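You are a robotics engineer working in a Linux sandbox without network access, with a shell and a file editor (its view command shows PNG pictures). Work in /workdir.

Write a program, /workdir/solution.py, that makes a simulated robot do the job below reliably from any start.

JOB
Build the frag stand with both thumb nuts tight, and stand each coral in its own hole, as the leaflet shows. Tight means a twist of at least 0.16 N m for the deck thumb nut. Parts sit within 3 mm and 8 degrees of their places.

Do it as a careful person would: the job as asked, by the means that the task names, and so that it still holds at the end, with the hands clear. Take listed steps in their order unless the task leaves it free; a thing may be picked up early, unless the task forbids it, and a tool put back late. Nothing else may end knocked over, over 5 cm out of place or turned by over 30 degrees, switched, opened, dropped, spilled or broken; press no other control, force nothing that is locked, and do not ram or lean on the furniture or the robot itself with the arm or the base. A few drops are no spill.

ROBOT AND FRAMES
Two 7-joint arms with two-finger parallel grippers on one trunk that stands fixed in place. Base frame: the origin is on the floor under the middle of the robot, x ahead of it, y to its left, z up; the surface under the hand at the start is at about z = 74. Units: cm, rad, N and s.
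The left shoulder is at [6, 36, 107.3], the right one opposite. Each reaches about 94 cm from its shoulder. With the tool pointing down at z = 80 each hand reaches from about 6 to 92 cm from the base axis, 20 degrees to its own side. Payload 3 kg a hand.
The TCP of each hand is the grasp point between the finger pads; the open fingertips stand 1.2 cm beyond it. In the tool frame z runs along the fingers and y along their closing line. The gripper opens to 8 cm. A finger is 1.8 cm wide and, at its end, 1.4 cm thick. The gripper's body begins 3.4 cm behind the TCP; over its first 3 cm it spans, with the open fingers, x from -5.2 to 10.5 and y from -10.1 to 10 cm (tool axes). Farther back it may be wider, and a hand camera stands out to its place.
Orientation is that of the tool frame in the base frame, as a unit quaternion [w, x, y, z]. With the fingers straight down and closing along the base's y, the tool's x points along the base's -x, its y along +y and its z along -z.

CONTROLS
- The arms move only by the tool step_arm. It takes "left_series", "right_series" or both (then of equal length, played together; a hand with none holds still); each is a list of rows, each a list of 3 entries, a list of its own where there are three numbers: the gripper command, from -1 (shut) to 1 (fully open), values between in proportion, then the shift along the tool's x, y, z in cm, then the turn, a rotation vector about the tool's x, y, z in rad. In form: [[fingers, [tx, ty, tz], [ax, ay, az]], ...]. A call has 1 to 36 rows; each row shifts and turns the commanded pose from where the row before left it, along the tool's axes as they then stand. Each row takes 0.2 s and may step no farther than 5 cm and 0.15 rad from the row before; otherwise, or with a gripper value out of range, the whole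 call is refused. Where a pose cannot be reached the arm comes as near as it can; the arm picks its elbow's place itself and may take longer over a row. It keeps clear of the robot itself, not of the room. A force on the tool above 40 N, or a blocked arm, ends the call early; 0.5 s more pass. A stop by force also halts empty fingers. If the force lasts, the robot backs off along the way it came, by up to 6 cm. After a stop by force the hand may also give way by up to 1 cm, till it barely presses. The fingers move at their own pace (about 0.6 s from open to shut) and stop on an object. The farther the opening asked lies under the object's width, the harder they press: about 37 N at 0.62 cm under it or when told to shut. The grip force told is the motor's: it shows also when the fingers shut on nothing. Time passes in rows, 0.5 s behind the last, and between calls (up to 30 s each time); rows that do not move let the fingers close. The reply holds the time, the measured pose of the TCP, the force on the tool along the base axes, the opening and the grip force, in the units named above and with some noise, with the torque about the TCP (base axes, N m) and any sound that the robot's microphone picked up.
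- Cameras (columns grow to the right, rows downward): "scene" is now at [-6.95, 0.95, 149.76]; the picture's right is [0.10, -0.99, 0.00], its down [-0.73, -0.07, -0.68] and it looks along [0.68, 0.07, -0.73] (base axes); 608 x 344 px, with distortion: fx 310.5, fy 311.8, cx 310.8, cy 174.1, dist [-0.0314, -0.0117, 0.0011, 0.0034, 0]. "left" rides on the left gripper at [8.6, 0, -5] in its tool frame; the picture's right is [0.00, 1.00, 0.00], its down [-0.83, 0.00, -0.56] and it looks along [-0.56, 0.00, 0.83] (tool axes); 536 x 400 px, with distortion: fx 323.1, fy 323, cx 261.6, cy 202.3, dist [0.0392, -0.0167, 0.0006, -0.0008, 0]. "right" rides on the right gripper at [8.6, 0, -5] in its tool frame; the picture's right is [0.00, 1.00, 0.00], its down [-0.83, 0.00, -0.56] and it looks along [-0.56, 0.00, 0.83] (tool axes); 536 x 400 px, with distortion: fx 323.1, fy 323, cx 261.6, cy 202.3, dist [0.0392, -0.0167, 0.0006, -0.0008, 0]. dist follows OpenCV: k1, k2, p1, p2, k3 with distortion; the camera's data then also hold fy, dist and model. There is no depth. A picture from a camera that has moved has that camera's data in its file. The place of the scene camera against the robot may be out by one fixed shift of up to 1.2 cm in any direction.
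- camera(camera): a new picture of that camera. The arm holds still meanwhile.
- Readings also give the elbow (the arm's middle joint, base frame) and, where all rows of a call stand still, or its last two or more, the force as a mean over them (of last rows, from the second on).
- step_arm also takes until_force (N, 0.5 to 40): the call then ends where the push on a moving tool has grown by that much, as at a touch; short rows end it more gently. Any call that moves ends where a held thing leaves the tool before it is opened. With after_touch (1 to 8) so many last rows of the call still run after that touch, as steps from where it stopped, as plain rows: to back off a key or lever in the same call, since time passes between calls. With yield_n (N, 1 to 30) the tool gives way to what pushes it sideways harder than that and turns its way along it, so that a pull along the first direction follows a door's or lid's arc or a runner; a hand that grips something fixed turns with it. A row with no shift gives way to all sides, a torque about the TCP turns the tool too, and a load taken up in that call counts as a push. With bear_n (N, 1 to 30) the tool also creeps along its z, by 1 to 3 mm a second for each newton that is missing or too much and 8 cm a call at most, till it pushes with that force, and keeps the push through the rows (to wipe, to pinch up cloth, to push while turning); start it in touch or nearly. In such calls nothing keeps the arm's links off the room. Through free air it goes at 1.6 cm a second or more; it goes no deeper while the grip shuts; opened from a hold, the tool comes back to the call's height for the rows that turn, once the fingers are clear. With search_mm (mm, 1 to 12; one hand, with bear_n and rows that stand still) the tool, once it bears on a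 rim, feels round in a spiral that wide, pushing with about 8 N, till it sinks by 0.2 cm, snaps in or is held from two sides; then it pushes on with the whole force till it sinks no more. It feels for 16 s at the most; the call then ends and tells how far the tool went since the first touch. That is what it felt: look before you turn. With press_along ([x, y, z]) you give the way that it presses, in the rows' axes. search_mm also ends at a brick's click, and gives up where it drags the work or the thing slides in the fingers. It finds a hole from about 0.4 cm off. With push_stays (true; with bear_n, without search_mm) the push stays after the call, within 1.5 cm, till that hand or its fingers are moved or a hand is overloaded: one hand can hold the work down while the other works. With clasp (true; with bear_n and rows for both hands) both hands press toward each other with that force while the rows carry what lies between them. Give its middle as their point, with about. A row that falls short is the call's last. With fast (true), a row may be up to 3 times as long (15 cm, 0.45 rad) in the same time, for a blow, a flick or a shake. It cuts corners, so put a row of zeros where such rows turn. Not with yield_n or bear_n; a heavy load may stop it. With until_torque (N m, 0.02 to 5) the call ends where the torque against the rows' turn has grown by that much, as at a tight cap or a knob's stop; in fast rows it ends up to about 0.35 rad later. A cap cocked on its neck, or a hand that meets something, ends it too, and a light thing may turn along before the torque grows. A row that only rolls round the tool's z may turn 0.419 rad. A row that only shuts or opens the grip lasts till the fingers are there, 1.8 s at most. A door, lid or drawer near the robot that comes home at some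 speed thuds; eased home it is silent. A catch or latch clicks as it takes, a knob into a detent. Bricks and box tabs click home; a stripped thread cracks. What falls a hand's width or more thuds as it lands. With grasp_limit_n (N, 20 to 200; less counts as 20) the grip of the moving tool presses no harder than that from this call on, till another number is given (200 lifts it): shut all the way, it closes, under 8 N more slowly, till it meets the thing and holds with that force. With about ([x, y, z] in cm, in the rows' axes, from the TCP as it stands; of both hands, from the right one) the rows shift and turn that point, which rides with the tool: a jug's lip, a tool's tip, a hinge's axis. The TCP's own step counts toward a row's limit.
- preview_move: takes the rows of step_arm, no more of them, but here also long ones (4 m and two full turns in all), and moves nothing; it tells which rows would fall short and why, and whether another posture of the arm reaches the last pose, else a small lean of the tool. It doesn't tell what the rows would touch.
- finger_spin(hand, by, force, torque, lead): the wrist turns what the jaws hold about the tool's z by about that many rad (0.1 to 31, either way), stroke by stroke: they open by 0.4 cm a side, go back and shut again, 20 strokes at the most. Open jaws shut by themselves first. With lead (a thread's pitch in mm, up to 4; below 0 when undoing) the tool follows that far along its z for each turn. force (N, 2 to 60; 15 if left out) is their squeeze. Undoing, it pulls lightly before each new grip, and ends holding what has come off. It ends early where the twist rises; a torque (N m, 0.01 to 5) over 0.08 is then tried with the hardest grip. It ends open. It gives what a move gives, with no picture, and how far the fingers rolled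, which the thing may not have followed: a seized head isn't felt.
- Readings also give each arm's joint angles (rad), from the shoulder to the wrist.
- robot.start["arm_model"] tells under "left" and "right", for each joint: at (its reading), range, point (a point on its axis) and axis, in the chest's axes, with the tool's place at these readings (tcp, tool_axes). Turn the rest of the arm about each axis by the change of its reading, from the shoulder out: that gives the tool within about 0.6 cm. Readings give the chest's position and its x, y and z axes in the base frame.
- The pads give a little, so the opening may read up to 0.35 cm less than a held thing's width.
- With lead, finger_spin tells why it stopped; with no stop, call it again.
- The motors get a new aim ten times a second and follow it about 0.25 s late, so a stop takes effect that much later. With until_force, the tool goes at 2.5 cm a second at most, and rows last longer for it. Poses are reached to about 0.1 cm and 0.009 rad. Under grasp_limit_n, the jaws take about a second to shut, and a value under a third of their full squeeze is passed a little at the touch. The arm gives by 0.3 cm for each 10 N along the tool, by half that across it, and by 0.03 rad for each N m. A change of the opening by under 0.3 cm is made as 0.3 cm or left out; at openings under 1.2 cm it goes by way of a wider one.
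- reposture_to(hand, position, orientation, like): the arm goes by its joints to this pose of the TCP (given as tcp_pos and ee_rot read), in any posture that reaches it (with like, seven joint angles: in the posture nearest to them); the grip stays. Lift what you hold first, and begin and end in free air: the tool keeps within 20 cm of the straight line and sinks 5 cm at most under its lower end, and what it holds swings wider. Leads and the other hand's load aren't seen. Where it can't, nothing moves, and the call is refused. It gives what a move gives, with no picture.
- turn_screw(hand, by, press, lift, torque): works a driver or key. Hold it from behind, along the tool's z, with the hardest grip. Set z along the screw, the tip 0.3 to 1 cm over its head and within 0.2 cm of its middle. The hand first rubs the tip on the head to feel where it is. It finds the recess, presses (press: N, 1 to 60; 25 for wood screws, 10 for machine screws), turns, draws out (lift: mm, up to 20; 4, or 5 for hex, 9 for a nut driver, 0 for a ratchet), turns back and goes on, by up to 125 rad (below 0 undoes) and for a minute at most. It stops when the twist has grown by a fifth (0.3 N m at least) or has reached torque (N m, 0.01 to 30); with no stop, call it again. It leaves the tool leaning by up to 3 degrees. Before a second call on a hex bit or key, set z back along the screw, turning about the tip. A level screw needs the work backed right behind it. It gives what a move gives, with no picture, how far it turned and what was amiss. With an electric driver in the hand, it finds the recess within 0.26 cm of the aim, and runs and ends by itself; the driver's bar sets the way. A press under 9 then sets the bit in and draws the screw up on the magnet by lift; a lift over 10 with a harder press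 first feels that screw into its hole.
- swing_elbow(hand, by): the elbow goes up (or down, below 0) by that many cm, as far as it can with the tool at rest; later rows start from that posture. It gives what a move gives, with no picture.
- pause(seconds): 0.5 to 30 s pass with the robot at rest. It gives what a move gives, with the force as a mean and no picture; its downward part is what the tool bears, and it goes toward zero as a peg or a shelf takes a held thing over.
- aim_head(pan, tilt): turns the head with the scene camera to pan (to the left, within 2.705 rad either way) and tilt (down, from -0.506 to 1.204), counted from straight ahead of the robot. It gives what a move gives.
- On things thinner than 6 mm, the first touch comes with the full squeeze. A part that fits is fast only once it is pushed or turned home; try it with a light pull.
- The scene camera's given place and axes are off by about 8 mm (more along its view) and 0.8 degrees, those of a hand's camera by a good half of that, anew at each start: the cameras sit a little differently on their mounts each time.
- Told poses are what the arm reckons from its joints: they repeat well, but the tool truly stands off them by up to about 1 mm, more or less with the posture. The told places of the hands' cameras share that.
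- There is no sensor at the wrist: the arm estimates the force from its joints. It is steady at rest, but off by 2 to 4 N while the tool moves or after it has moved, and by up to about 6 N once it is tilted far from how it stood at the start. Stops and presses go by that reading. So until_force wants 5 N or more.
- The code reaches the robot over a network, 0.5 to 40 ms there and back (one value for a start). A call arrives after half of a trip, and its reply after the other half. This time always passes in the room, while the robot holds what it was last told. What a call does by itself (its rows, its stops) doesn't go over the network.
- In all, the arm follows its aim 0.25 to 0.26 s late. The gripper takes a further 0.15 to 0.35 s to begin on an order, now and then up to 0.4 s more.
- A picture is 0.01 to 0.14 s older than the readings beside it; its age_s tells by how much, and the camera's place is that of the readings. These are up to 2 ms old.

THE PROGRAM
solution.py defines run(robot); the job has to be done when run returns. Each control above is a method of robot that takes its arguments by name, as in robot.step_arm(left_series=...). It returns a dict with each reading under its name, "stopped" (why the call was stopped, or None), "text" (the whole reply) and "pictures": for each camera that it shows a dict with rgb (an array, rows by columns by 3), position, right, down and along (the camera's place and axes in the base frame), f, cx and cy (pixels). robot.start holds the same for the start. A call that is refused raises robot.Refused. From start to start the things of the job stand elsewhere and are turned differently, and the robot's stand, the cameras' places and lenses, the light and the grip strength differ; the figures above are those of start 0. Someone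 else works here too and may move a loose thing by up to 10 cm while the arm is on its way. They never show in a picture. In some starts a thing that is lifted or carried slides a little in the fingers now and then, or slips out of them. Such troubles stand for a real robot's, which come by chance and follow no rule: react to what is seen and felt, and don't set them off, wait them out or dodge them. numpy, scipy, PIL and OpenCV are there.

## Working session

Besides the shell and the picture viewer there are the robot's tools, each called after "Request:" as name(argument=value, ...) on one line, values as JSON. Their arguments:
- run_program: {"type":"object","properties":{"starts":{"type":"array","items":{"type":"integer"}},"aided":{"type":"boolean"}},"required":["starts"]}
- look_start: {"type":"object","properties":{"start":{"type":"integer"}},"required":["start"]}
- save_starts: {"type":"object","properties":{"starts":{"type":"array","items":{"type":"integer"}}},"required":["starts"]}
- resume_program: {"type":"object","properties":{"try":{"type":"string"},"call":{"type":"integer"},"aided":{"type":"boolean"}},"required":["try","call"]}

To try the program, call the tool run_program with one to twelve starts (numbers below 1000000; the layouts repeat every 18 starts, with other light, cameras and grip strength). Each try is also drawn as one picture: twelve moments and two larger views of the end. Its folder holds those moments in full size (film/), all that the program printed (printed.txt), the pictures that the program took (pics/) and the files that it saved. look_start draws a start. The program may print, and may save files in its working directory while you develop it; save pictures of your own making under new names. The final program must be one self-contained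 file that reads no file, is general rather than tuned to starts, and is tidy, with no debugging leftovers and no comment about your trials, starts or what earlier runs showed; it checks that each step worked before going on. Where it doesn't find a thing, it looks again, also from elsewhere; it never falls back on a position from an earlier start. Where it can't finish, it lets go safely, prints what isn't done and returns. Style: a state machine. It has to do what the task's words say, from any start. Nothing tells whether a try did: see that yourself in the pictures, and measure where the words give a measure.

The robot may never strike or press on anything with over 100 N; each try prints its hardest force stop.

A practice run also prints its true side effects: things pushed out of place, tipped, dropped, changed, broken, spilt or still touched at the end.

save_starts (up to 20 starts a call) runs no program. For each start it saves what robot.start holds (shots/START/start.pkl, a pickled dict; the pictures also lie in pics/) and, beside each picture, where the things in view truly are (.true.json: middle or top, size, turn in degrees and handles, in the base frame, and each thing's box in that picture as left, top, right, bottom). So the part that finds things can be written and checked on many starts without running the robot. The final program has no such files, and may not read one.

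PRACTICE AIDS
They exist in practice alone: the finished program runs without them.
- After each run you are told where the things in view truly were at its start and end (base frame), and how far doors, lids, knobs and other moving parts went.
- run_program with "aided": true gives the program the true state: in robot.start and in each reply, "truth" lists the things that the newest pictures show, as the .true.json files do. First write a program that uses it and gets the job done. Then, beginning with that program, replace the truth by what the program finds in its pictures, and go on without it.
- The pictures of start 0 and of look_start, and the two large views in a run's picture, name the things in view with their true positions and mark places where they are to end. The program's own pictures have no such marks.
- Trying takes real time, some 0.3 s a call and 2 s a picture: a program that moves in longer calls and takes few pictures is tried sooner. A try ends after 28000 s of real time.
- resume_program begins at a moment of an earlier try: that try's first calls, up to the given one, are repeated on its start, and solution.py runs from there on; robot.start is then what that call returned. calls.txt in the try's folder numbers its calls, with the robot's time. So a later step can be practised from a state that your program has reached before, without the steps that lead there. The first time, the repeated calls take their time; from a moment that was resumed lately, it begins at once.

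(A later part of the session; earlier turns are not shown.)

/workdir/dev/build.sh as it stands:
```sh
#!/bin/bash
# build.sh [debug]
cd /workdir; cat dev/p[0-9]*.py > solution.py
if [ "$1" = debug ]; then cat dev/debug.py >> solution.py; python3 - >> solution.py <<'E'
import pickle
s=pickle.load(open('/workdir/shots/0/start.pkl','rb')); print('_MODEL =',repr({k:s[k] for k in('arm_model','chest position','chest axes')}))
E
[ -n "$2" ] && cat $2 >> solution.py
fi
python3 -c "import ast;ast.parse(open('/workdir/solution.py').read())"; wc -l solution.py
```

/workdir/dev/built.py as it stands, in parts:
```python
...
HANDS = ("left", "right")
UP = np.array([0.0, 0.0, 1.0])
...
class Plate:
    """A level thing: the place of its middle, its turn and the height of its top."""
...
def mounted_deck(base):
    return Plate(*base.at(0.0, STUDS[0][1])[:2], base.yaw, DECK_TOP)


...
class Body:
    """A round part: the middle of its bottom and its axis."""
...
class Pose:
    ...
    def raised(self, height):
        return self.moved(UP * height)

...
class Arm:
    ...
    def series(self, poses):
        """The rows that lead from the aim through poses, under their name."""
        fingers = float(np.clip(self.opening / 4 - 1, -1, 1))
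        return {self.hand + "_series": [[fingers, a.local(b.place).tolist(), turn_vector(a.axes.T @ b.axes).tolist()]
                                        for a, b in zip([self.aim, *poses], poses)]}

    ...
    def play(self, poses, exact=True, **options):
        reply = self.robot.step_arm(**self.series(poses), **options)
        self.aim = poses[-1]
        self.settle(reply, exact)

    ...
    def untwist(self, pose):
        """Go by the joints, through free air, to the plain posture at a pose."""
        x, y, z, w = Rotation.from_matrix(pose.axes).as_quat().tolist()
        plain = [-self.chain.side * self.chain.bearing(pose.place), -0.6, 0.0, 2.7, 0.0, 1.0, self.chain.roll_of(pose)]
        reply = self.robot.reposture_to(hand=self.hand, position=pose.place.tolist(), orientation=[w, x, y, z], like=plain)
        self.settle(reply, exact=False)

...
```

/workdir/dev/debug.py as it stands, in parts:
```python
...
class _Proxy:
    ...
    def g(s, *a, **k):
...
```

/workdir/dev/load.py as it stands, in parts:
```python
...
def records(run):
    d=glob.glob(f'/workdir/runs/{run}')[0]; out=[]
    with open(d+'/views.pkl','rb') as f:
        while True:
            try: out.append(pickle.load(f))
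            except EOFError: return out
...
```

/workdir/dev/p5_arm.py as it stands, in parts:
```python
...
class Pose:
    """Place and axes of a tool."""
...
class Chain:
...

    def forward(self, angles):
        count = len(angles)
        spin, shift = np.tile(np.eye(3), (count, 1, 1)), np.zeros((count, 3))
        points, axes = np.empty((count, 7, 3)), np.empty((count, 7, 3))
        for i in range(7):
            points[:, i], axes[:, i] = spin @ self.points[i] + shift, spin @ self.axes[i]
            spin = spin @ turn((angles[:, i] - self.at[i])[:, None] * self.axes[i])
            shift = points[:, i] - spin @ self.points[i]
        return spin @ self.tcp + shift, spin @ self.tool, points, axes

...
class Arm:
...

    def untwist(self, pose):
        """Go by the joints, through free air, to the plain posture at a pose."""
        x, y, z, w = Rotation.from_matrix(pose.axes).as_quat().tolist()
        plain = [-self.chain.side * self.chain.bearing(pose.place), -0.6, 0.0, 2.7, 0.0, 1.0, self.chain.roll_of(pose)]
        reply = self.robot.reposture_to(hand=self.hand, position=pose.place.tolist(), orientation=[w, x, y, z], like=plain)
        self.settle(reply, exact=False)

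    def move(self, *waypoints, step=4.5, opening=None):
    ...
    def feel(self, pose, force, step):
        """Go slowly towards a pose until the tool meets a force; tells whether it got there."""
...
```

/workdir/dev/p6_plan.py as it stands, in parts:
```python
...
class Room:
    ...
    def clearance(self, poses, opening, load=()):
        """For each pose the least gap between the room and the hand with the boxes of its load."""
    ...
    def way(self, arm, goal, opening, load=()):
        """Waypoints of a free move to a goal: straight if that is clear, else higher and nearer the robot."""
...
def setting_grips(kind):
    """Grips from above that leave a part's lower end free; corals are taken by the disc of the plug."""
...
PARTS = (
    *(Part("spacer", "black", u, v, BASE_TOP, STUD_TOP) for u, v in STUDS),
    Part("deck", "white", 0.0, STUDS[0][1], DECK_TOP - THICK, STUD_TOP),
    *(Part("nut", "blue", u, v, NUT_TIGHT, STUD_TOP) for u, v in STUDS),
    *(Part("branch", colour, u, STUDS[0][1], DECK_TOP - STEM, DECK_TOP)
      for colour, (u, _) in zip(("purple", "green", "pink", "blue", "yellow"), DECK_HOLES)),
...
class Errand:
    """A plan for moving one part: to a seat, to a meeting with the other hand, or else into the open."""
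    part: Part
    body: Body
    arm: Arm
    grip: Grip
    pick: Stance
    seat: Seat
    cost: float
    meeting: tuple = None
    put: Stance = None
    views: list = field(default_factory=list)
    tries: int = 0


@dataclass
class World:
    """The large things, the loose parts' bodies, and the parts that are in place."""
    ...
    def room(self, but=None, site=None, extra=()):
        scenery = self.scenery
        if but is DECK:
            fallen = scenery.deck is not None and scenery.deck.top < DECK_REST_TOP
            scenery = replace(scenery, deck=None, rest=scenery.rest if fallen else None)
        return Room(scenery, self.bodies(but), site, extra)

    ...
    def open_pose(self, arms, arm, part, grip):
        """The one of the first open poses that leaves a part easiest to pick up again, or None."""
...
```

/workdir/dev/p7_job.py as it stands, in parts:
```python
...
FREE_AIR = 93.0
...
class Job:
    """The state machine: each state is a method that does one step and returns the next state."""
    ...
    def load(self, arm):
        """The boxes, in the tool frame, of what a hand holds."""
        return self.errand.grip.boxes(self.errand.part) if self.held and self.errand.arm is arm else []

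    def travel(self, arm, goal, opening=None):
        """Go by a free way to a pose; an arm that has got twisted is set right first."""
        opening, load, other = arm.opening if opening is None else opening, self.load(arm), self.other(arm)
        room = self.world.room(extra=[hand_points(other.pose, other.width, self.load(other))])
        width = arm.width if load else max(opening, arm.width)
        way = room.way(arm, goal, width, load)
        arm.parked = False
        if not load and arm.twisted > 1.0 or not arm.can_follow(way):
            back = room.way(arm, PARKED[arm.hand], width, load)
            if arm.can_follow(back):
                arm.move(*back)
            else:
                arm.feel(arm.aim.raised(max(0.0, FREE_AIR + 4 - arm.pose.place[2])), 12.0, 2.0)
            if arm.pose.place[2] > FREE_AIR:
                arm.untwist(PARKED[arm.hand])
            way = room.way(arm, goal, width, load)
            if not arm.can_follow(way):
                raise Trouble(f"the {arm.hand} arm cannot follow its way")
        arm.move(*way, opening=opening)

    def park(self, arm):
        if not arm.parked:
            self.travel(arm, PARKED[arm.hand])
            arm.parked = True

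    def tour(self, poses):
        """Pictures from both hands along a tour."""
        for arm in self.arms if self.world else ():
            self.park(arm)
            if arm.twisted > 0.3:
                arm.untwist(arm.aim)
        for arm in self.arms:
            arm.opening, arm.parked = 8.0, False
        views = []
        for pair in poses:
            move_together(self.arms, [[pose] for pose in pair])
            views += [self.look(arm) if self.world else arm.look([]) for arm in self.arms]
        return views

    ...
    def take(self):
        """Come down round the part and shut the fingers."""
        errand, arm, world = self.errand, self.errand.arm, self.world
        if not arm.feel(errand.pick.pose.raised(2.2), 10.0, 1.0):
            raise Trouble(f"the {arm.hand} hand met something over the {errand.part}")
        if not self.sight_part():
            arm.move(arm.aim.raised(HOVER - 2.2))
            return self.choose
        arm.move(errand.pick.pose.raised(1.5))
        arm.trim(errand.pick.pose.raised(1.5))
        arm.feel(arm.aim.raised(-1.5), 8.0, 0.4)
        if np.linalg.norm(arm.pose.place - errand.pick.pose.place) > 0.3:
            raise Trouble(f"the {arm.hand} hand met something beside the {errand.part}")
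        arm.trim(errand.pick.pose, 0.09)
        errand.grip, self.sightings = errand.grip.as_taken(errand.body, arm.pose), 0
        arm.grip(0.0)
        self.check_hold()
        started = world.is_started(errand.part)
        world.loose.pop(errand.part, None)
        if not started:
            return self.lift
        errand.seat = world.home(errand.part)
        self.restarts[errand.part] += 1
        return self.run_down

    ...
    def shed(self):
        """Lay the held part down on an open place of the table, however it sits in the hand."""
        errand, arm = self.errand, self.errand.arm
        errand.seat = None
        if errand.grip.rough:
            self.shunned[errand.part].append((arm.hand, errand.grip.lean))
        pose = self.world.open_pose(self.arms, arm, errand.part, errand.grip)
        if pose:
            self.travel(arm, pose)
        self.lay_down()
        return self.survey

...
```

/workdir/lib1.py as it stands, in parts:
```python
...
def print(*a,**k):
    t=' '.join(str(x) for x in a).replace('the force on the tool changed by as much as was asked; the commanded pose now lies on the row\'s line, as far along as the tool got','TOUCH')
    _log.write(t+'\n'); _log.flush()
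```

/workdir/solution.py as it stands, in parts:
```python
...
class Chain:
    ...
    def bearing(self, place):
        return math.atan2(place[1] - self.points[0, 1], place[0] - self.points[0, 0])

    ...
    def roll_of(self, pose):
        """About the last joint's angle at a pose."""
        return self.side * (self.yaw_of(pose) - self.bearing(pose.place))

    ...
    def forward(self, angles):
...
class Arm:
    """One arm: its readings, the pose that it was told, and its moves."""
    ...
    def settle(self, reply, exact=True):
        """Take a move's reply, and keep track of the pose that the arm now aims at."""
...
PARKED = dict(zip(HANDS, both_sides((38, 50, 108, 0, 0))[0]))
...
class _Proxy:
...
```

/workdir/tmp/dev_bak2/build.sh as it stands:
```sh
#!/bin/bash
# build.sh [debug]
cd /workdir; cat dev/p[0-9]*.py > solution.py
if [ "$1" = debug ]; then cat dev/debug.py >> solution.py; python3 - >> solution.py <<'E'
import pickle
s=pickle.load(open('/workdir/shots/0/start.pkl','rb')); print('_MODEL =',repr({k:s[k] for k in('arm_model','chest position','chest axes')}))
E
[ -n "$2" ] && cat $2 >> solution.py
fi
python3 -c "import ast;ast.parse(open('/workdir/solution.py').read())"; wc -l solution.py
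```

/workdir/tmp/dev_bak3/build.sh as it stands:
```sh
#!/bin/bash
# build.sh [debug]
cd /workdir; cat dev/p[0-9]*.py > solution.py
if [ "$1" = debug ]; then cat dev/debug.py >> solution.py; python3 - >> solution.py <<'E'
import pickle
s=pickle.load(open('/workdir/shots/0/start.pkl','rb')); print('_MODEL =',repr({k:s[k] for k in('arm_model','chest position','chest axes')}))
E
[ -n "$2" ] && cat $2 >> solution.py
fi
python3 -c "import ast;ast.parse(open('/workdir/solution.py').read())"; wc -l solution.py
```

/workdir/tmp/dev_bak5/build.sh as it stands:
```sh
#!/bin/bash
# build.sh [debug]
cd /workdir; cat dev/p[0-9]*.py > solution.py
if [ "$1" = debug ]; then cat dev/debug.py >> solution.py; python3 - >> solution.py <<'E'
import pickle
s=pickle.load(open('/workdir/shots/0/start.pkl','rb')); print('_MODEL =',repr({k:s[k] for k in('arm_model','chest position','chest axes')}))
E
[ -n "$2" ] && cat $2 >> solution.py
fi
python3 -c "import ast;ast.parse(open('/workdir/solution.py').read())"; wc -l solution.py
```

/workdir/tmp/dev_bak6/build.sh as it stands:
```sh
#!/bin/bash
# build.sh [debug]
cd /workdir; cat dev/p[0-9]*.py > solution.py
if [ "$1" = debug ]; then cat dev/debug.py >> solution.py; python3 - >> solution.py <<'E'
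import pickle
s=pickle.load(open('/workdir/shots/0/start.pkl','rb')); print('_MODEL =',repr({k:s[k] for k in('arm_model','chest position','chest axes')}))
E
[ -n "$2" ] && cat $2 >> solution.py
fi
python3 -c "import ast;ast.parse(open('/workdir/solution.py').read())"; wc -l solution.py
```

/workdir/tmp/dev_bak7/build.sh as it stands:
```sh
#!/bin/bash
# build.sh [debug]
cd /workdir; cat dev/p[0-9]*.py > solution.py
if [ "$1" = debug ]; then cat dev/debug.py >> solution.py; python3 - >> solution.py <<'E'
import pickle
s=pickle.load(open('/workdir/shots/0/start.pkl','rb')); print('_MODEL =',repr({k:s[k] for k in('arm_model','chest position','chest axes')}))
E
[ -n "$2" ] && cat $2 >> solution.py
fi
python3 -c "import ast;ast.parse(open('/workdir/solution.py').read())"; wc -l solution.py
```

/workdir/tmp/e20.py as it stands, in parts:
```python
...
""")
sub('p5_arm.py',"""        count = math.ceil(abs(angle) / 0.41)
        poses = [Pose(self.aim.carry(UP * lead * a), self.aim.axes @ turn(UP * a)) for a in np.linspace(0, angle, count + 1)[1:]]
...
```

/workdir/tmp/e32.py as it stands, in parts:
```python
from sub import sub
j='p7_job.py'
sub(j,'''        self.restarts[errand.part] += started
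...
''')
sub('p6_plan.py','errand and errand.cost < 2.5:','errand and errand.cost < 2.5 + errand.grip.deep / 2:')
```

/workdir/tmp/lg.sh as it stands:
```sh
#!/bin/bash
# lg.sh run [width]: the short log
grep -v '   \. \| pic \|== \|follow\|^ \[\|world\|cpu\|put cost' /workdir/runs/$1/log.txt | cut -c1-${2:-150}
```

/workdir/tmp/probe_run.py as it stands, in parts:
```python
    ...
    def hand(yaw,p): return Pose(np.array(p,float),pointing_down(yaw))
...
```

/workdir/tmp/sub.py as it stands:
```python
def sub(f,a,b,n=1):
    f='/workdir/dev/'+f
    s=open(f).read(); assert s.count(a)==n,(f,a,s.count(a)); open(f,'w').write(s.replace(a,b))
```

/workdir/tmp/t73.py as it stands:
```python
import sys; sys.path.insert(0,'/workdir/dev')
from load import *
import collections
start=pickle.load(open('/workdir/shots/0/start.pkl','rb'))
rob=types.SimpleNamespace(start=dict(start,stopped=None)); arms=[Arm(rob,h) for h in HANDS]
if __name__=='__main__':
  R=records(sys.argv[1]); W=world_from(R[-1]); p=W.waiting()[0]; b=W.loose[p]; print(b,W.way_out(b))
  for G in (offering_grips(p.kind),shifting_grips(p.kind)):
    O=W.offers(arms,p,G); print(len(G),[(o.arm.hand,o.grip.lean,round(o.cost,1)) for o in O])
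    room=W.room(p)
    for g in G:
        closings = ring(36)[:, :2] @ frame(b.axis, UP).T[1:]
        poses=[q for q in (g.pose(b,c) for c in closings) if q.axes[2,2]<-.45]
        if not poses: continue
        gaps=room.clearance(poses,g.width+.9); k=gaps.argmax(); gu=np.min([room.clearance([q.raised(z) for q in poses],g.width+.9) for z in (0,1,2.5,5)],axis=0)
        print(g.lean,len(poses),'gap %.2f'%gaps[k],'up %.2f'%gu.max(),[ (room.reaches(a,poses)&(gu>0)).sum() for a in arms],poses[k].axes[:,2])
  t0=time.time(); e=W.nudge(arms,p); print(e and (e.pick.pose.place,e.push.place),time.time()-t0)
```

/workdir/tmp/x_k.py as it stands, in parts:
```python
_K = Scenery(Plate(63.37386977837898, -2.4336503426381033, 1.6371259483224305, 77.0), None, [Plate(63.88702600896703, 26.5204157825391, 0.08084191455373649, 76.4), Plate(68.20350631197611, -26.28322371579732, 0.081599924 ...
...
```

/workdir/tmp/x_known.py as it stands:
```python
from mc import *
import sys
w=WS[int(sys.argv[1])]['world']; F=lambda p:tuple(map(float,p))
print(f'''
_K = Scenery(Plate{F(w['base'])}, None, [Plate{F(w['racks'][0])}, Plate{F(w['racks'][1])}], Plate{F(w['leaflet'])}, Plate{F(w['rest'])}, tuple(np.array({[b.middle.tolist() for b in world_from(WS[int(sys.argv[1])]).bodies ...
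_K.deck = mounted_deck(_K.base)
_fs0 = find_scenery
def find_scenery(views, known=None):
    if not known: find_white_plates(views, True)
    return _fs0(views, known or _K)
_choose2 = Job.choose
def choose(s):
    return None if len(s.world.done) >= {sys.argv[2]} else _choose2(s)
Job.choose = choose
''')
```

Request:
resume_program(try="063_start229", call=1156)

```text
start 229: the program ran to its end; ended at 1647 s after 6 calls; force stops 0; side effects: fg yellow dome is still touched; picture: runs/065_start229/film.png
truly, at the start (base frame, cm): frag stand base middle [63.4, -2.4, 78.3], turned 94.0 degrees; upper deck middle [51.2, 0.4, 76.2], turned -83.0 degrees; deck spacer middle [71.2, 18.1, 76.0], turned 26.0 degrees; deck spacer middle [45.0, -0.4, 76.0], turned -102.0 degrees; purple branch coral middle [77.2, -15.6, 77.3], turned -17.0 degrees; green branch coral middle [52.3, -18.3, 77.3], turned -98.0 degrees; pink branch coral middle [51.9, 39.1, 77.3], turned -76.0 degrees; blue branch coral middle [80.3, -8.7, 77.3], turned 60.0 degrees; yellow branch coral middle [80.4, -35.4, 77.3], turned -19.0 degrees; red dome coral middle [64.4, 39.7, 76.2], turned 116.0 degrees; green polyp coral middle [77.0, 0.1, 76.1], turned 124.0 degrees; teal dome coral middle [48.2, 32.8, 76.2], turned -169.0 degrees; orange polyp coral middle [81.2, 39.0, 76.1], turned 104.0 degrees; yellow dome coral middle [51.2, -34.1, 76.2], turned -46.0 degrees; purple polyp coral middle [46.9, 26.0, 76.1], turned -177.0 degrees; deck thumb nut middle [77.6, 19.2, 74.8], turned 91.0 degrees
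truly, at the end (base frame, cm): frag stand base middle [63.1, -2.1, 78.3], turned 94.0 degrees; upper deck middle [59.9, -2.3, 81.4], turned -86.0 degrees; deck spacer middle [59.0, 11.3, 79.0], turned 7.0 degrees; deck spacer middle [60.8, -15.7, 79.0], turned -142.0 degrees; purple branch coral middle [60.6, -11.4, 83.5], turned 4.0 degrees; green branch coral middle [60.3, -6.9, 83.5], turned -67.0 degrees; pink branch coral middle [60.0, -2.3, 83.5], turned -115.0 degrees; blue branch coral middle [59.7, 2.3, 83.5], turned 32.0 degrees; yellow branch coral middle [59.2, 6.8, 83.5], turned 141.0 degrees; red dome coral middle [67.7, -13.8, 77.6], turned 175.0 degrees; green polyp coral middle [67.4, -9.1, 77.5], turned -169.0 degrees; teal dome coral middle [67.0, -4.2, 77.6], turned 67.0 degrees; orange polyp coral middle [66.7, 0.6, 77.5], turned 112.0 degrees; yellow dome coral middle [58.2, -21.1, 97.4], turned 113.0 degrees; purple polyp coral middle [46.9, 26.0, 76.1], turned -177.0 degrees; deck thumb nut middle [58.9, 11.2, 82.6], turned 48.0 degrees
E [-0.798, 0.384, 1.131, 2.056, 2.784, -0.552, -3.346] [ 53.48 -24.33  96.98] 
park it found no way there; nothing moved
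R [-0.848, 0.429, 1.223, 2.07, 2.653, -0.571, -2.026] [ 53.45 -24.34  96.91] 
park it found no way there; nothing moved
S [-0.883, 0.461, 1.292, 2.087, 2.517, -0.333, -1.894] [ 57.96 -21.06  97.74] 
park it found no way there; nothing moved
```

```bash
cd /workdir/tmp; cat > t101.py <<'E'
from t73 import *
arm=arms[1]; c=arm.chain; P=PARKED['right']
q=np.array([-0.86, 0.436, 1.239, 2.072, 2.642, -0.571, -3.213]); plain=[-c.side*c.bearing(P.place),-.6,0,2.7,0,1.0,c.roll_of(P)]
Q=np.linspace(q,plain,9); tcp,tool,pts,_=c.forward(Q)
for a,t,R,p in zip(Q,tcp,tool,pts): print(a,t,R[:,2],'wrist',p[5],'elbow',p[3])
E
python t101.py; cd ..; cat > tmp/x_tw.py <<'E'

def run(robot):
    r = _Proxy(robot); arm = Arm(r, 'right'); _D['job'] = None; arm.opening = 0.0
    pose = PARKED['right']; self = arm
    plain = [-self.chain.side * self.chain.bearing(pose.place), -0.6, 0.0, 2.7, 0.0, 1.0, self.chain.roll_of(pose)]
    postures = np.linspace(self.joints, plain, N + 1)[1:]
    places = np.linspace(self.pose.place, pose.place, N + 1)[1:]
    tools = [*self.chain.forward(postures[:-1])[1], pose.axes]
    for posture, place, tool in zip(postures, places, tools):
        x, y, z, w = Rotation.from_matrix(tool).as_quat().tolist()
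        try:
            rep = r.reposture_to(hand=self.hand, position=place.tolist(), orientation=[w, x, y, z], like=posture.tolist())
            self.settle(rep, exact=False); print(self.joints, self.pose.place, self.width, self.stopped, rep['right_elbow'])
        except robot.Refused as x: print(x)
E
dev/build.sh debug tmp/x_tw.py; echo "N=5" >> solution.py
```

```text
[-0.86  0.44  1.24  2.07  2.64 -0.57 -3.21] [ 53.46 -24.34  96.97] [ 0.32  0.24 -0.92] wrist [ 53.33 -24.48 119.47] elbow [ 22.2  -42.86 134.81]
[-0.8   0.31  1.08  2.15  2.31 -0.37 -2.86] [ 58.49 -31.44  96.58] [ 0.53  0.09 -0.85] wrist [ 52.12 -26.67 117.62] elbow [ 20.41 -40.45 136.27]
[-0.75  0.18  0.93  2.23  1.98 -0.18 -2.51] [ 62.09 -36.56  99.1 ] [ 0.66  0.06 -0.75] wrist [ 50.54 -29.6  117.11] elbow [ 18.13 -38.24 137.54]
[-0.69  0.05  0.77  2.31  1.65  0.02 -2.16] [ 63.59 -39.54 102.49] [ 0.71  0.1  -0.69] wrist [ 48.49 -32.86 117.77] elbow [ 15.36 -36.27 138.59]
[-0.64 -0.08  0.62  2.39  1.32  0.21 -1.81] [ 62.68 -41.19 105.22] [ 0.68  0.16 -0.71] wrist [ 45.87 -36.15 119.28] elbow [ 12.14 -34.58 139.35]
[-0.58 -0.21  0.46  2.46  0.99  0.41 -1.46] [ 59.42 -42.57 106.67] [ 0.59  0.19 -0.79] wrist [ 42.62 -39.25 121.26] elbow [  8.5  -33.21 139.75]
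[-0.52 -0.34  0.31  2.54  0.66  0.61 -1.11] [ 54.06 -44.45 106.9 ] [ 0.43  0.17 -0.89] wrist [ 38.8  -42.04 123.25] elbow [  4.51 -32.23 139.71]
[-0.47 -0.47  0.15  2.62  0.33  0.8  -0.76] [ 47.03 -47.1  106.34] [ 0.25  0.09 -0.97] wrist [ 34.53 -44.47 124.87] elbow [  0.26 -31.67 139.16]
[-0.41 -0.6   0.    2.7   0.    1.   -0.41] [ 38.91 -50.39 105.45] [ 0.04 -0.02 -1.  ] wrist [ 30.06 -46.53 125.77] elbow [ -4.12 -31.56 138.04]
2647 solution.py
```

Request:
resume_program(try="063_start229", call=1156)

```text
start 229: the program ran to its end; ended at 1643 s after 5 calls; force stops 0; side effects: fg yellow dome is still touched; picture: runs/066_start229/film.png
truly, at the start (base frame, cm): frag stand base middle [63.4, -2.4, 78.3], turned 94.0 degrees; upper deck middle [51.2, 0.4, 76.2], turned -83.0 degrees; deck spacer middle [71.2, 18.1, 76.0], turned 26.0 degrees; deck spacer middle [45.0, -0.4, 76.0], turned -102.0 degrees; purple branch coral middle [77.2, -15.6, 77.3], turned -17.0 degrees; green branch coral middle [52.3, -18.3, 77.3], turned -98.0 degrees; pink branch coral middle [51.9, 39.1, 77.3], turned -76.0 degrees; blue branch coral middle [80.3, -8.7, 77.3], turned 60.0 degrees; yellow branch coral middle [80.4, -35.4, 77.3], turned -19.0 degrees; red dome coral middle [64.4, 39.7, 76.2], turned 116.0 degrees; green polyp coral middle [77.0, 0.1, 76.1], turned 124.0 degrees; teal dome coral middle [48.2, 32.8, 76.2], turned -169.0 degrees; orange polyp coral middle [81.2, 39.0, 76.1], turned 104.0 degrees; yellow dome coral middle [51.2, -34.1, 76.2], turned -46.0 degrees; purple polyp coral middle [46.9, 26.0, 76.1], turned -177.0 degrees; deck thumb nut middle [77.6, 19.2, 74.8], turned 91.0 degrees
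truly, at the end (base frame, cm): frag stand base middle [63.1, -2.1, 78.3], turned 94.0 degrees; upper deck middle [59.9, -2.3, 81.4], turned -86.0 degrees; deck spacer middle [59.0, 11.3, 79.0], turned 7.0 degrees; deck spacer middle [60.8, -15.7, 79.0], turned -142.0 degrees; purple branch coral middle [60.6, -11.4, 83.5], turned 4.0 degrees; green branch coral middle [60.3, -6.9, 83.5], turned -67.0 degrees; pink branch coral middle [60.0, -2.3, 83.5], turned -115.0 degrees; blue branch coral middle [59.7, 2.3, 83.5], turned 32.0 degrees; yellow branch coral middle [59.2, 6.8, 83.5], turned 141.0 degrees; red dome coral middle [67.7, -13.8, 77.6], turned 175.0 degrees; green polyp coral middle [67.4, -9.1, 77.5], turned -169.0 degrees; teal dome coral middle [67.0, -4.2, 77.6], turned 67.0 degrees; orange polyp coral middle [66.7, 0.6, 77.5], turned 112.0 degrees; yellow dome coral middle [53.7, -24.2, 96.7], turned -159.0 degrees; purple polyp coral middle [46.9, 26.0, 76.1], turned -177.0 degrees; deck thumb nut middle [58.9, 11.2, 82.6], turned 48.0 degrees
it found no way there; nothing moved
it found no way there; nothing moved
it found no way there; nothing moved
it found no way there; nothing moved
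it found no way there; nothing moved
```

```bash
cd /workdir; python - <<'E'
import glob,collections
C=collections.Counter()
for f in sorted(glob.glob('runs/*/log.txt')):
    st=''
    for l in open(f):
        if ' == ' in l: st=l.split('== ')[1].split()[0]
        if '. repo' in l: C['ok',st]+=1
        if 'no way there' in l: C['refused',st,f[5:17]]+=1
print(C)
E
cat > tmp/x_tw.py <<'E'

def run(robot):
    r = _Proxy(robot); arm = Arm(r, 'right'); _D['job'] = None; arm.opening = 0.0
    pose = PARKED['right']; self = arm
    print('left', r.start['left_tcp_pos'], r.start['left_joint angles'])
    x, y, z, w = Rotation.from_matrix(arm.pose.axes).as_quat().tolist()
    try: print('null', r.reposture_to(hand='right', position=arm.pose.raised(-1).place.tolist(), orientation=[w, x, y, z], like=arm.joints)['stopped'])
    except robot.Refused as x: print('null', x)
    plain = [-self.chain.side * self.chain.bearing(pose.place), -0.6, 0.0, 2.7, 0.0, 1.0, self.chain.roll_of(pose)]
    tcp, tool = self.chain.forward(np.linspace(self.joints, plain, 25)[1:])[:2]
    poses = list(map(Pose, tcp, tool))
    print(r.preview_move(**arm.series(poses))['text'][:200])
    for k in range(0, 24, 6):
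        arm.play(poses[k:k + 6]); print(self.joints, self.pose.place, self.width, self.stopped)
    try: arm.untwist(pose); print('park ok', arm.joints, arm.width, arm.stopped)
    except robot.Refused as x: print('park', x)
E
dev/build.sh debug tmp/x_tw.py
```

```text
Counter({('ok', 'survey'): 346, ('ok', 'pass_on'): 38, ('refused', 'shed', '063_start229'): 27, ('ok', 'approach'): 21, ('ok', ''): 13, ('ok', 'carry'): 4, ('refused', 'carry', '063_start229'): 1, ('ok', 'finish'): 1})
2649 solution.py
```

Request:
resume_program(try="063_start229", call=1156)

```text
start 229: the program crashed; ended at 1649 s after 6 calls; force stops 0; side effects: fg yellow dome is still touched; picture: runs/067_start229/film.png
truly, at the start (base frame, cm): frag stand base middle [63.4, -2.4, 78.3], turned 94.0 degrees; upper deck middle [51.2, 0.4, 76.2], turned -83.0 degrees; deck spacer middle [71.2, 18.1, 76.0], turned 26.0 degrees; deck spacer middle [45.0, -0.4, 76.0], turned -102.0 degrees; purple branch coral middle [77.2, -15.6, 77.3], turned -17.0 degrees; green branch coral middle [52.3, -18.3, 77.3], turned -98.0 degrees; pink branch coral middle [51.9, 39.1, 77.3], turned -76.0 degrees; blue branch coral middle [80.3, -8.7, 77.3], turned 60.0 degrees; yellow branch coral middle [80.4, -35.4, 77.3], turned -19.0 degrees; red dome coral middle [64.4, 39.7, 76.2], turned 116.0 degrees; green polyp coral middle [77.0, 0.1, 76.1], turned 124.0 degrees; teal dome coral middle [48.2, 32.8, 76.2], turned -169.0 degrees; orange polyp coral middle [81.2, 39.0, 76.1], turned 104.0 degrees; yellow dome coral middle [51.2, -34.1, 76.2], turned -46.0 degrees; purple polyp coral middle [46.9, 26.0, 76.1], turned -177.0 degrees; deck thumb nut middle [77.6, 19.2, 74.8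], turned 91.0 degrees
truly, at the end (base frame, cm): frag stand base middle [63.1, -2.1, 78.3], turned 94.0 degrees; upper deck middle [59.9, -2.3, 81.4], turned -86.0 degrees; deck spacer middle [59.0, 11.3, 79.0], turned 7.0 degrees; deck spacer middle [60.8, -15.7, 79.0], turned -142.0 degrees; purple branch coral middle [60.6, -11.4, 83.5], turned 4.0 degrees; green branch coral middle [60.3, -6.9, 83.5], turned -67.0 degrees; pink branch coral middle [60.0, -2.3, 83.5], turned -115.0 degrees; blue branch coral middle [59.7, 2.3, 83.5], turned 32.0 degrees; yellow branch coral middle [59.2, 6.8, 83.5], turned 141.0 degrees; red dome coral middle [67.7, -13.8, 77.6], turned 175.0 degrees; green polyp coral middle [67.4, -9.1, 77.5], turned -169.0 degrees; teal dome coral middle [67.0, -4.2, 77.6], turned 67.0 degrees; orange polyp coral middle [66.7, 0.6, 77.5], turned 112.0 degrees; yellow dome coral middle [58.9, -42.7, 106.4], turned -169.0 degrees; purple polyp coral middle [46.9, 26.0, 76.1], turned -177.0 degrees; deck thumb nut middle [58.9, 11.2, 82.6], turned 48.0 degrees
left [38.01, 49.88, 108.0] [-0.318, -0.637, -0.084, 2.646, -0.054, 1.134, -0.361]
null None
every row is in reach
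[-0.564, 0.178, 0.717, 2.19, 2.18, -0.15, -2.712] [ 62.07 -36.58  98.13] 2.86 
[-1.414, 0.565, 1.587, 2.056, 2.164, -0.435, -3.014] [ 62.76 -41.18 105.21] 2.86 
[-1.461, 0.435, 1.45, 1.929, 2.852, -0.574, -3.616] [ 58.68 -42.81 106.69] 2.86 
Traceback (most recent call last):
  File "solution.py", line 2647, in run
    arm.play(poses[k:k + 6]); print(self.joints, self.pose.place, self.width, self.stopped)
    ~~~~~~~~^^^^^^^^^^^^^^^^
  File "solution.py", line 1267, in play
    reply = self.robot.step_arm(**self.series(poses), **options)
  File "solution.py", line 2542, in call
    rep = f(**kw); _D['t'] = rep.get('time_s', _D['t'])
Refused: row 1 steps farther than a row can; nothing moved
```

```bash
cd /workdir; cat > tmp/x_tw.py <<'E'

def run(robot):
    r = _Proxy(robot); arm = Arm(r, 'right'); _D['job'] = None; arm.opening = 0.0
    pose = PARKED['right']; self = arm
    plain = [-self.chain.side * self.chain.bearing(pose.place), -0.6, 0.0, 2.7, 0.0, 1.0, self.chain.roll_of(pose)]
    postures = np.linspace(self.joints, plain, 9)[1:]
    for posture, place, tool in zip(postures, *self.chain.forward(postures)[:2]):
        x, y, z, w = Rotation.from_matrix(tool).as_quat().tolist()
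        try:
            rep = r.reposture_to(hand=self.hand, position=place.tolist(), orientation=[w, x, y, z], like=posture.tolist())
            self.settle(rep, exact=False); print(posture, self.joints, self.width, self.stopped)
        except robot.Refused as x: print(posture, x); continue
        try: arm.untwist(pose); print('park ok', arm.joints, arm.width, arm.stopped); break
        except robot.Refused as x: print('park', x)
E
dev/build.sh debug tmp/x_tw.py; grep -h -B1 '\. repo' runs/0[34]*/log.txt | grep -A1 'w[0-2]\.[0-9]* q7' | cut -c1-140 | head -20
```

```text
2647 solution.py
  93.0 c63    . step l n12 p[37.94, 49.95, 108.1] f[0.7, -2.6, 2.0] tz0.02 w2.99 q7 0.042 q3 -0.7   
  95.0 c64    . repo l n0 p[38.06, 49.89, 108.05] f[0.5, -1.5, 0.2] tz0.32 w2.99 q7 -0.415 q3 0.0 {'position': [37.985, 49.9875, 108.025], '
--
--
 216.7 c158    . step r n14 p[38.06, -49.97, 108.33] f[-1.9, -0.5, 1.5] tz0.0 w2.99 q7 -0.079 q3 -0.5   
 218.4 c159    . repo r n0 p[38.06, -49.98, 108.33] f[-0.7, -0.8, 2.4] tz-0.15 w2.99 q7 -0.414 q3 0.0 {'position': [38.06, -49.97, 108.33], 
--
--
  93.0 c62    . step r n16 p[38.05, -50.0, 107.86] f[-1.5, -0.5, -0.3] tz0.25 w2.99 q7 -0.19 q3 -0.4   
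  95.2 c63    . repo r n0 p[38.06, -49.96, 107.93] f[-0.3, -0.3, 0.8] tz0.05 w2.99 q7 -0.412 q3 0.0 {'position': [38.0125, -50.0, 107.965], 
--
--
  93.4 c62    . step l n13 p[38.18, 49.99, 108.03] f[-0.3, -1.4, -1.6] tz-0.03 w2.99 q7 -0.047 q3 -0.6   
  95.2 c63    . repo l n0 p[38.04, 50.05, 108.05] f[-2.3, -0.8, -0.3] tz0.01 w2.99 q7 -0.424 q3 0.0 {'position': [38.045, 49.9975, 108.0075]
--
--
 177.9 c129    . step l n18 p[37.97, 50.13, 108.0] f[1.7, 0.1, 0.2] tz-0.23 w2.04 q7 0.202 q3 2.3   
 182.6 c130    . repo l n0 p[37.99, 50.06, 108.04] f[0.8, 0.6, -0.6] tz-0.01 w2.04 q7 -0.421 q3 0.0 {'position': [37.9925, 50.0325, 108.0], 
--
--
```

Request:
resume_program(try="063_start229", call=1156)

```text
start 229: the program ran to its end; ended at 1650 s after 6 calls; force stops 0; side effects: fg yellow dome is still touched; picture: runs/068_start229/film.png
truly, at the start (base frame, cm): frag stand base middle [63.4, -2.4, 78.3], turned 94.0 degrees; upper deck middle [51.2, 0.4, 76.2], turned -83.0 degrees; deck spacer middle [71.2, 18.1, 76.0], turned 26.0 degrees; deck spacer middle [45.0, -0.4, 76.0], turned -102.0 degrees; purple branch coral middle [77.2, -15.6, 77.3], turned -17.0 degrees; green branch coral middle [52.3, -18.3, 77.3], turned -98.0 degrees; pink branch coral middle [51.9, 39.1, 77.3], turned -76.0 degrees; blue branch coral middle [80.3, -8.7, 77.3], turned 60.0 degrees; yellow branch coral middle [80.4, -35.4, 77.3], turned -19.0 degrees; red dome coral middle [64.4, 39.7, 76.2], turned 116.0 degrees; green polyp coral middle [77.0, 0.1, 76.1], turned 124.0 degrees; teal dome coral middle [48.2, 32.8, 76.2], turned -169.0 degrees; orange polyp coral middle [81.2, 39.0, 76.1], turned 104.0 degrees; yellow dome coral middle [51.2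, -34.1, 76.2], turned -46.0 degrees; purple polyp coral middle [46.9, 26.0, 76.1], turned -177.0 degrees; deck thumb nut middle [77.6, 19.2, 74.8], turned 91.0 degrees
truly, at the end (base frame, cm): frag stand base middle [63.1, -2.1, 78.3], turned 94.0 degrees; upper deck middle [59.9, -2.3, 81.4], turned -86.0 degrees; deck spacer middle [59.0, 11.3, 79.0], turned 7.0 degrees; deck spacer middle [60.8, -15.7, 79.0], turned -142.0 degrees; purple branch coral middle [60.6, -11.4, 83.5], turned 4.0 degrees; green branch coral middle [60.3, -6.9, 83.5], turned -67.0 degrees; pink branch coral middle [60.0, -2.3, 83.5], turned -115.0 degrees; blue branch coral middle [59.7, 2.3, 83.5], turned 32.0 degrees; yellow branch coral middle [59.2, 6.8, 83.5], turned 141.0 degrees; red dome coral middle [67.7, -13.8, 77.6], turned 175.0 degrees; green polyp coral middle [67.4, -9.1, 77.5], turned -169.0 degrees; teal dome coral middle [67.0, -4.2, 77.6], turned 67.0 degrees; orange polyp coral middle [66.7, 0.6, 77.5], turned 112.0 degrees; yellow dome coral middle [38.0, -50.0, 107.4], turned 166.0 degrees; purple polyp coral middle [46.9, 26.0, 76.1], turned -177.0 degrees; deck thumb nut middle [58.9, 11.2, 82.6], turned 48.0 degrees
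[-0.8   0.31  1.08  2.15  2.31 -0.37 -2.86] [-0.838, 0.321, 1.134, 2.164, 2.241, -0.386, -2.793] 2.86 
park it found no way there; nothing moved
[-0.75  0.18  0.93  2.23  1.98 -0.18 -2.51] [-0.747, 0.192, 0.918, 2.196, 2.096, -0.183, -2.644] 2.86 
park it found no way there; nothing moved
[-0.69  0.05  0.77  2.31  1.65  0.02 -2.16] [-0.744, 0.051, 0.826, 2.306, 1.655, 0.017, -2.169] 2.86 
park ok [-0.426, -0.639, 0.012, 2.649, 0.005, 1.131, -0.419] 2.86
```

```bash
cd /workdir/tmp; cat > e33.py <<'E'
from sub import sub
a='p5_arm.py'; f='p6_plan.py'; j='p7_job.py'
sub(a,'''    def untwist(self, pose):
        """Go by the joints, through free air, to the plain posture at a pose."""
        x, y, z, w = Rotation.from_matrix(pose.axes).as_quat().tolist()
        plain = [-self.chain.side * self.chain.bearing(pose.place), -0.6, 0.0, 2.7, 0.0, 1.0, self.chain.roll_of(pose)]
        reply = self.robot.reposture_to(hand=self.hand, position=pose.place.tolist(), orientation=[w, x, y, z], like=plain)
        self.settle(reply, exact=False)
''','''    def reposture(self, pose, joints):
        """Go by the joints, through free air, to a pose in about a given posture; tells whether there was a way."""
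        x, y, z, w = Rotation.from_matrix(pose.axes).as_quat().tolist()
        try:
            reply = self.robot.reposture_to(hand=self.hand, position=pose.place.tolist(), orientation=[w, x, y, z],
                                            like=joints.tolist())
        except self.robot.Refused:
            return False
        self.settle(reply, exact=False)
        return True
''')
sub(a,'''    def forward(self, angles):
''','''    def plain(self, pose):
        """About the joint angles of the plain posture at a high pose near the robot."""
        return [-self.side * self.bearing(pose.place), -0.6, 0.0, 2.7, 0.0, 1.0, self.roll_of(pose)]

    def forward(self, angles):
''')
sub(j,'''                arm.untwist(PARKED[arm.hand])
''','''                self.untwist(arm)
''')
sub(j,'''                arm.untwist(arm.aim)
''','''                self.untwist(arm)
''')
sub(j,'''    def park(self, arm):
''','''    def untwist(self, arm):
        """Bring an arm to the plain posture at its parking place; in stages if there is no way all at once."""
        goal = PARKED[arm.hand]
        postures = np.linspace(arm.joints, arm.chain.plain(goal), 9)[1:]
        for joints, place, axes in zip(postures, *arm.chain.forward(postures)[:2]):
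            if arm.reposture(goal, postures[-1]):
                return
            stage = Pose(place, axes).raised(max(0.0, FREE_AIR - place[2]))
            if self.world.room().clearance([stage], 8.0, self.load(arm))[0] > 3:
                arm.reposture(stage, joints)

    def park(self, arm):
''')
sub(f,'''    tries: int = 0
''','''    tries: int = 0
    sheds: int = 0
''')
sub(j,'''        """Lay the held part down on an open place of the table, however it sits in the hand."""
        errand, arm = self.errand, self.errand.arm
        errand.seat = None
''','''        """Lay the held part, however it sits in the hand, on an open place of the table if the arm gets to one."""
        errand, arm = self.errand, self.errand.arm
        errand.seat, errand.sheds = None, errand.sheds + 1
''')
sub(j,'pose = self.world.open_pose(','pose = errand.sheds <= 3 and self.world.open_pose(')
sub(j,'arm.feel(arm.aim.raised(-1.5), 8.0, 0.4)','arm.feel(arm.aim.raised(-1.5), 8.0, 0.26)')
E
python e33.py; python x_known.py 13 16 > x_k.py; cat >> x_k.py <<'E'
def run(robot):
    job = Job(_Proxy(robot)); _D['job'] = job
    _K.base = Plate(63.15, -2.05, 1.6363, 77.0); _K.deck = mounted_deck(_K.base)
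    job.world = World(_K, {PARTS[15]: Body('polyp', 'purple', np.array([46.9, 26.0, 74.0]), UP)}, set(PARTS[:14]))
    for arm, m in zip(job.arms, MOUNTS): arm.mount[:] = m
    arm = job.arms[1]; arm.opening = 0.0; job.arms[0].parked = True; job.held = True
    grip = next(g for g in setting_grips('dome') if g.lean == 32)
    job.errand = Errand(PARTS[14], None, arm, grip, None, None, 0.0)
    survey = job.survey
    def first():
        job.survey = survey
        return job.stow
    job.survey = first
    job.run()
E
python - >> x_k.py <<'E'
import sys; sys.path.insert(0,'/workdir/dev')
from load import *
R=records('063_start229'); print('MOUNTS =',[next(r['mount'] for r in R[::-1] if r['hand']==h).tolist() for h in HANDS])
E
cd ..; dev/build.sh; python tmp/names.py | grep -v "^\['Counter"; dev/build.sh debug tmp/x_k.py
```

```text
2544 solution.py
unused local u in holes
unused local v in holes
unused local section in solids
unused local point in level_at
unused local hull in inland
unused local side in body_marks
unused local up in body_marks
unused local out in body_marks
unused local along in body_outline
unused local head in locate
unused local radius in locate
unused local colour in colour_spots
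unused local leaflet in colour_spots
unused local maps in colour_spots
unused local scenery in darkness_at
unused local share in scan
unused local fingers in series
unused local first in move_together
unused local pitch in edge_points
unused local loops in hand_points
unused local limit in way
unused local z in way
unused local way_out in stances
unused local shifts in stances
unused local but in bodies
unused local depth in single_out
unused local side in vantages
unused local shunned in by_both_hands
unused local lowest in open_poses
unused local expected in find_world
long []
2680 solution.py
```

Request:
resume_program(try="063_start229", call=1156)

```text
start 229: the program crashed; ended at 1658 s after 13 calls; force stops 0; side effects: fg yellow dome is still touched; picture: runs/069_start229/film.png
truly, at the start (base frame, cm): frag stand base middle [63.4, -2.4, 78.3], turned 94.0 degrees; upper deck middle [51.2, 0.4, 76.2], turned -83.0 degrees; deck spacer middle [71.2, 18.1, 76.0], turned 26.0 degrees; deck spacer middle [45.0, -0.4, 76.0], turned -102.0 degrees; purple branch coral middle [77.2, -15.6, 77.3], turned -17.0 degrees; green branch coral middle [52.3, -18.3, 77.3], turned -98.0 degrees; pink branch coral middle [51.9, 39.1, 77.3], turned -76.0 degrees; blue branch coral middle [80.3, -8.7, 77.3], turned 60.0 degrees; yellow branch coral middle [80.4, -35.4, 77.3], turned -19.0 degrees; red dome coral middle [64.4, 39.7, 76.2], turned 116.0 degrees; green polyp coral middle [77.0, 0.1, 76.1], turned 124.0 degrees; teal dome coral middle [48.2, 32.8, 76.2], turned -169.0 degrees; orange polyp coral middle [81.2, 39.0, 76.1], turned 104.0 degrees; yellow dome coral middle [51.2, -34.1, 76.2], turned -46.0 degrees; purple polyp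 coral middle [46.9, 26.0, 76.1], turned -177.0 degrees; deck thumb nut middle [77.6, 19.2, 74.8], turned 91.0 degrees
truly, at the end (base frame, cm): frag stand base middle [63.1, -2.1, 78.3], turned 94.0 degrees; upper deck middle [59.9, -2.3, 81.4], turned -86.0 degrees; deck spacer middle [59.0, 11.3, 79.0], turned 7.0 degrees; purple branch coral middle [60.6, -11.4, 83.5], turned 4.0 degrees; green branch coral middle [60.3, -6.9, 83.5], turned -67.0 degrees; pink branch coral middle [60.0, -2.3, 83.5], turned -115.0 degrees; green polyp coral middle [67.4, -9.1, 77.5], turned -169.0 degrees; teal dome coral middle [67.0, -4.2, 77.6], turned 67.0 degrees; yellow dome coral middle [58.5, 23.0, 83.9], turned -32.0 degrees; purple polyp coral middle [46.9, 26.0, 76.1], turned -177.0 degrees; coral holder middle [63.9, 26.6, 75.2], turned -85.0 degrees; deck rest middle [51.2, 0.4, 74.9], turned -83.0 degrees; frag stand leaflet middle [94.2, 7.7, 87.3], turned -85.0 degrees
Traceback (most recent call last):
  File "solution.py", line 2679, in run
    job.run()
    ~~~~~~~^^
  File "solution.py", line 2069, in run
    state = state()
  File "solution.py", line 2620, in g
    try: r = f(s, *a, **k)
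             ~^^^^^^^^^^^^
  File "solution.py", line 2359, in line_up
    view, closing = self.look(arm), errand.put.pose.axes[:, 1]
                    ~~~~~~~~~^^^^^
  File "solution.py", line 2153, in look
    view = arm.look(self.world.scenery.solids() + things)
  File "solution.py", line 2594, in _look
    held=j.held, part=e and PARTS.index(e.part), arm=e and e.arm.hand, grip=e and (e.grip.foot, e.grip.axis, e.grip.width), body=e and (e.body.foot, e.body.axis), world=_plain(j.world),
                                                                                                                                        ^^^^^^^^^^^
AttributeError: 'NoneType' object has no attribute 'foot'
```

```bash
cd /workdir; dev/build.sh; tmp/lg.sh 069_start229 130 | head -40; grep '\. repo' runs/069_start229/log.txt | cut -c1-120
```

```text
2544 solution.py
   0.0 c1    PREVIEW right hand would fall short: row 7, 8, 9, 10, 11, 12, 13, 14, 15, 16, 17, 18 (row 7: joint 6, 7 at its end (1
   0.0 c2    PREVIEW right hand would fall short: row 1, 2, 3, 4, 5, 6, 7, 8 (row 1: joint 5, 6 at its end (1 is at the shoulder);
1658.2 c13 !! TROUBLE line_up 'NoneType' object has no attribute 'foot' score None share None hshare None
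1658.2 c13 Traceback (most recent call last):
  File "solution.py", line 2620, in g
    try: r = f(s, *a, **k)
             ~^^^^^^^^^^^^
  File "solution.py", line 2359, in line_up
    view, closing = self.look(arm), errand.put.pose.axes[:, 1]
                    ~~~~~~~~~^^^^^
  File "solution.py", line 2153, in look
  File "solution.py", line 2594, in _look
                                                                                                                                  
AttributeError: 'NoneType' object has no attribute 'foot'

1646.3 c5    . repo r n0 p[58.52, -31.36, 96.52] f[0.0, 0.7, -1.2] tz-0.1 w2.86 q7 -2.801 q3 1.1 {'position': [58.527630
1647.5 c7    . repo r n0 p[62.11, -36.51, 99.06] f[0.7, 0.0, -0.5] tz-0.08 w2.86 q7 -2.644 q3 0.9 {'position': [62.13528
1648.8 c9    . repo r n0 p[63.58, -39.52, 102.43] f[2.0, 0.6, -0.8] tz-0.18 w2.86 q7 -2.147 q3 0.8 {'position': [63.6352
1652.2 c10    . repo r n0 p[37.97, -49.99, 107.95] f[1.2, -0.2, -0.7] tz0.03 w2.86 q7 -0.419 q3 0.0 {'position': [38.0, 
```

```bash
cd /workdir; sed -i 's/Errand(PARTS\[14\], None, arm/Errand(PARTS[14], grip.body(PARTS[14], arm.pose), arm/' tmp/x_k.py; dev/build.sh debug tmp/x_k.py
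```

```text
2680 solution.py
```

Request:
resume_program(try="063_start229", call=1156)

```text
start 229: the program ran to its end; ended at 1772 s after 75 calls; force stops 0; side effects: none; picture: runs/070_start229/film.png
truly, at the start (base frame, cm): frag stand base middle [63.4, -2.4, 78.3], turned 94.0 degrees; upper deck middle [51.2, 0.4, 76.2], turned -83.0 degrees; deck spacer middle [71.2, 18.1, 76.0], turned 26.0 degrees; deck spacer middle [45.0, -0.4, 76.0], turned -102.0 degrees; purple branch coral middle [77.2, -15.6, 77.3], turned -17.0 degrees; green branch coral middle [52.3, -18.3, 77.3], turned -98.0 degrees; pink branch coral middle [51.9, 39.1, 77.3], turned -76.0 degrees; blue branch coral middle [80.3, -8.7, 77.3], turned 60.0 degrees; yellow branch coral middle [80.4, -35.4, 77.3], turned -19.0 degrees; red dome coral middle [64.4, 39.7, 76.2], turned 116.0 degrees; green polyp coral middle [77.0, 0.1, 76.1], turned 124.0 degrees; teal dome coral middle [48.2, 32.8, 76.2], turned -169.0 degrees; orange polyp coral middle [81.2, 39.0, 76.1], turned 104.0 degrees; yellow dome coral middle [51.2, -34.1, 76.2], turned -46.0 degrees; purple polyp coral middle [46.9, 26.0, 76.1], turned -177.0 degrees; deck thumb nut middle [77.6, 19.2, 74.8], turned 91.0 degrees
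truly, at the end (base frame, cm): frag stand base middle [63.2, -1.9, 78.3], turned 93.0 degrees; upper deck middle [60.0, -2.1, 81.4], turned -87.0 degrees; deck spacer middle [59.1, 11.5, 79.0], turned 7.0 degrees; deck spacer middle [60.8, -15.5, 79.0], turned -142.0 degrees; purple branch coral middle [60.6, -11.2, 83.5], turned 3.0 degrees; green branch coral middle [60.3, -6.7, 83.5], turned -68.0 degrees; pink branch coral middle [60.0, -2.0, 83.5], turned -115.0 degrees; blue branch coral middle [59.8, 2.6, 83.5], turned 31.0 degrees; yellow branch coral middle [59.5, 7.0, 83.5], turned 140.0 degrees; red dome coral middle [67.7, -13.7, 77.6], turned 175.0 degrees; green polyp coral middle [67.4, -8.9, 77.5], turned -169.0 degrees; teal dome coral middle [67.1, -4.0, 77.6], turned 67.0 degrees; orange polyp coral middle [66.8, 0.8, 77.5], turned 111.0 degrees; yellow dome coral middle [66.5, 5.6, 77.6], turned -94.0 degrees; purple polyp coral middle [66.1, 10.3, 77.5], turned -178.0 degrees; deck thumb nut middle [59.1, 11.4, 82.6], turned 48.0 degrees
The stand is built and every coral stands in its hole.
```

```bash
cd /workdir; dev/build.sh; cp solution.py tmp/clean_v3.py; mkdir -p tmp/dev_bak9; cp dev/*.py tmp/dev_bak9/; diff tmp/clean_v2.py solution.py | grep -c '^[<>]'; grep -n "untwist" solution.py
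```

```text
2544 solution.py
98
2100:                self.untwist(arm)
2106:    def untwist(self, arm):
2127:                self.untwist(arm)
```

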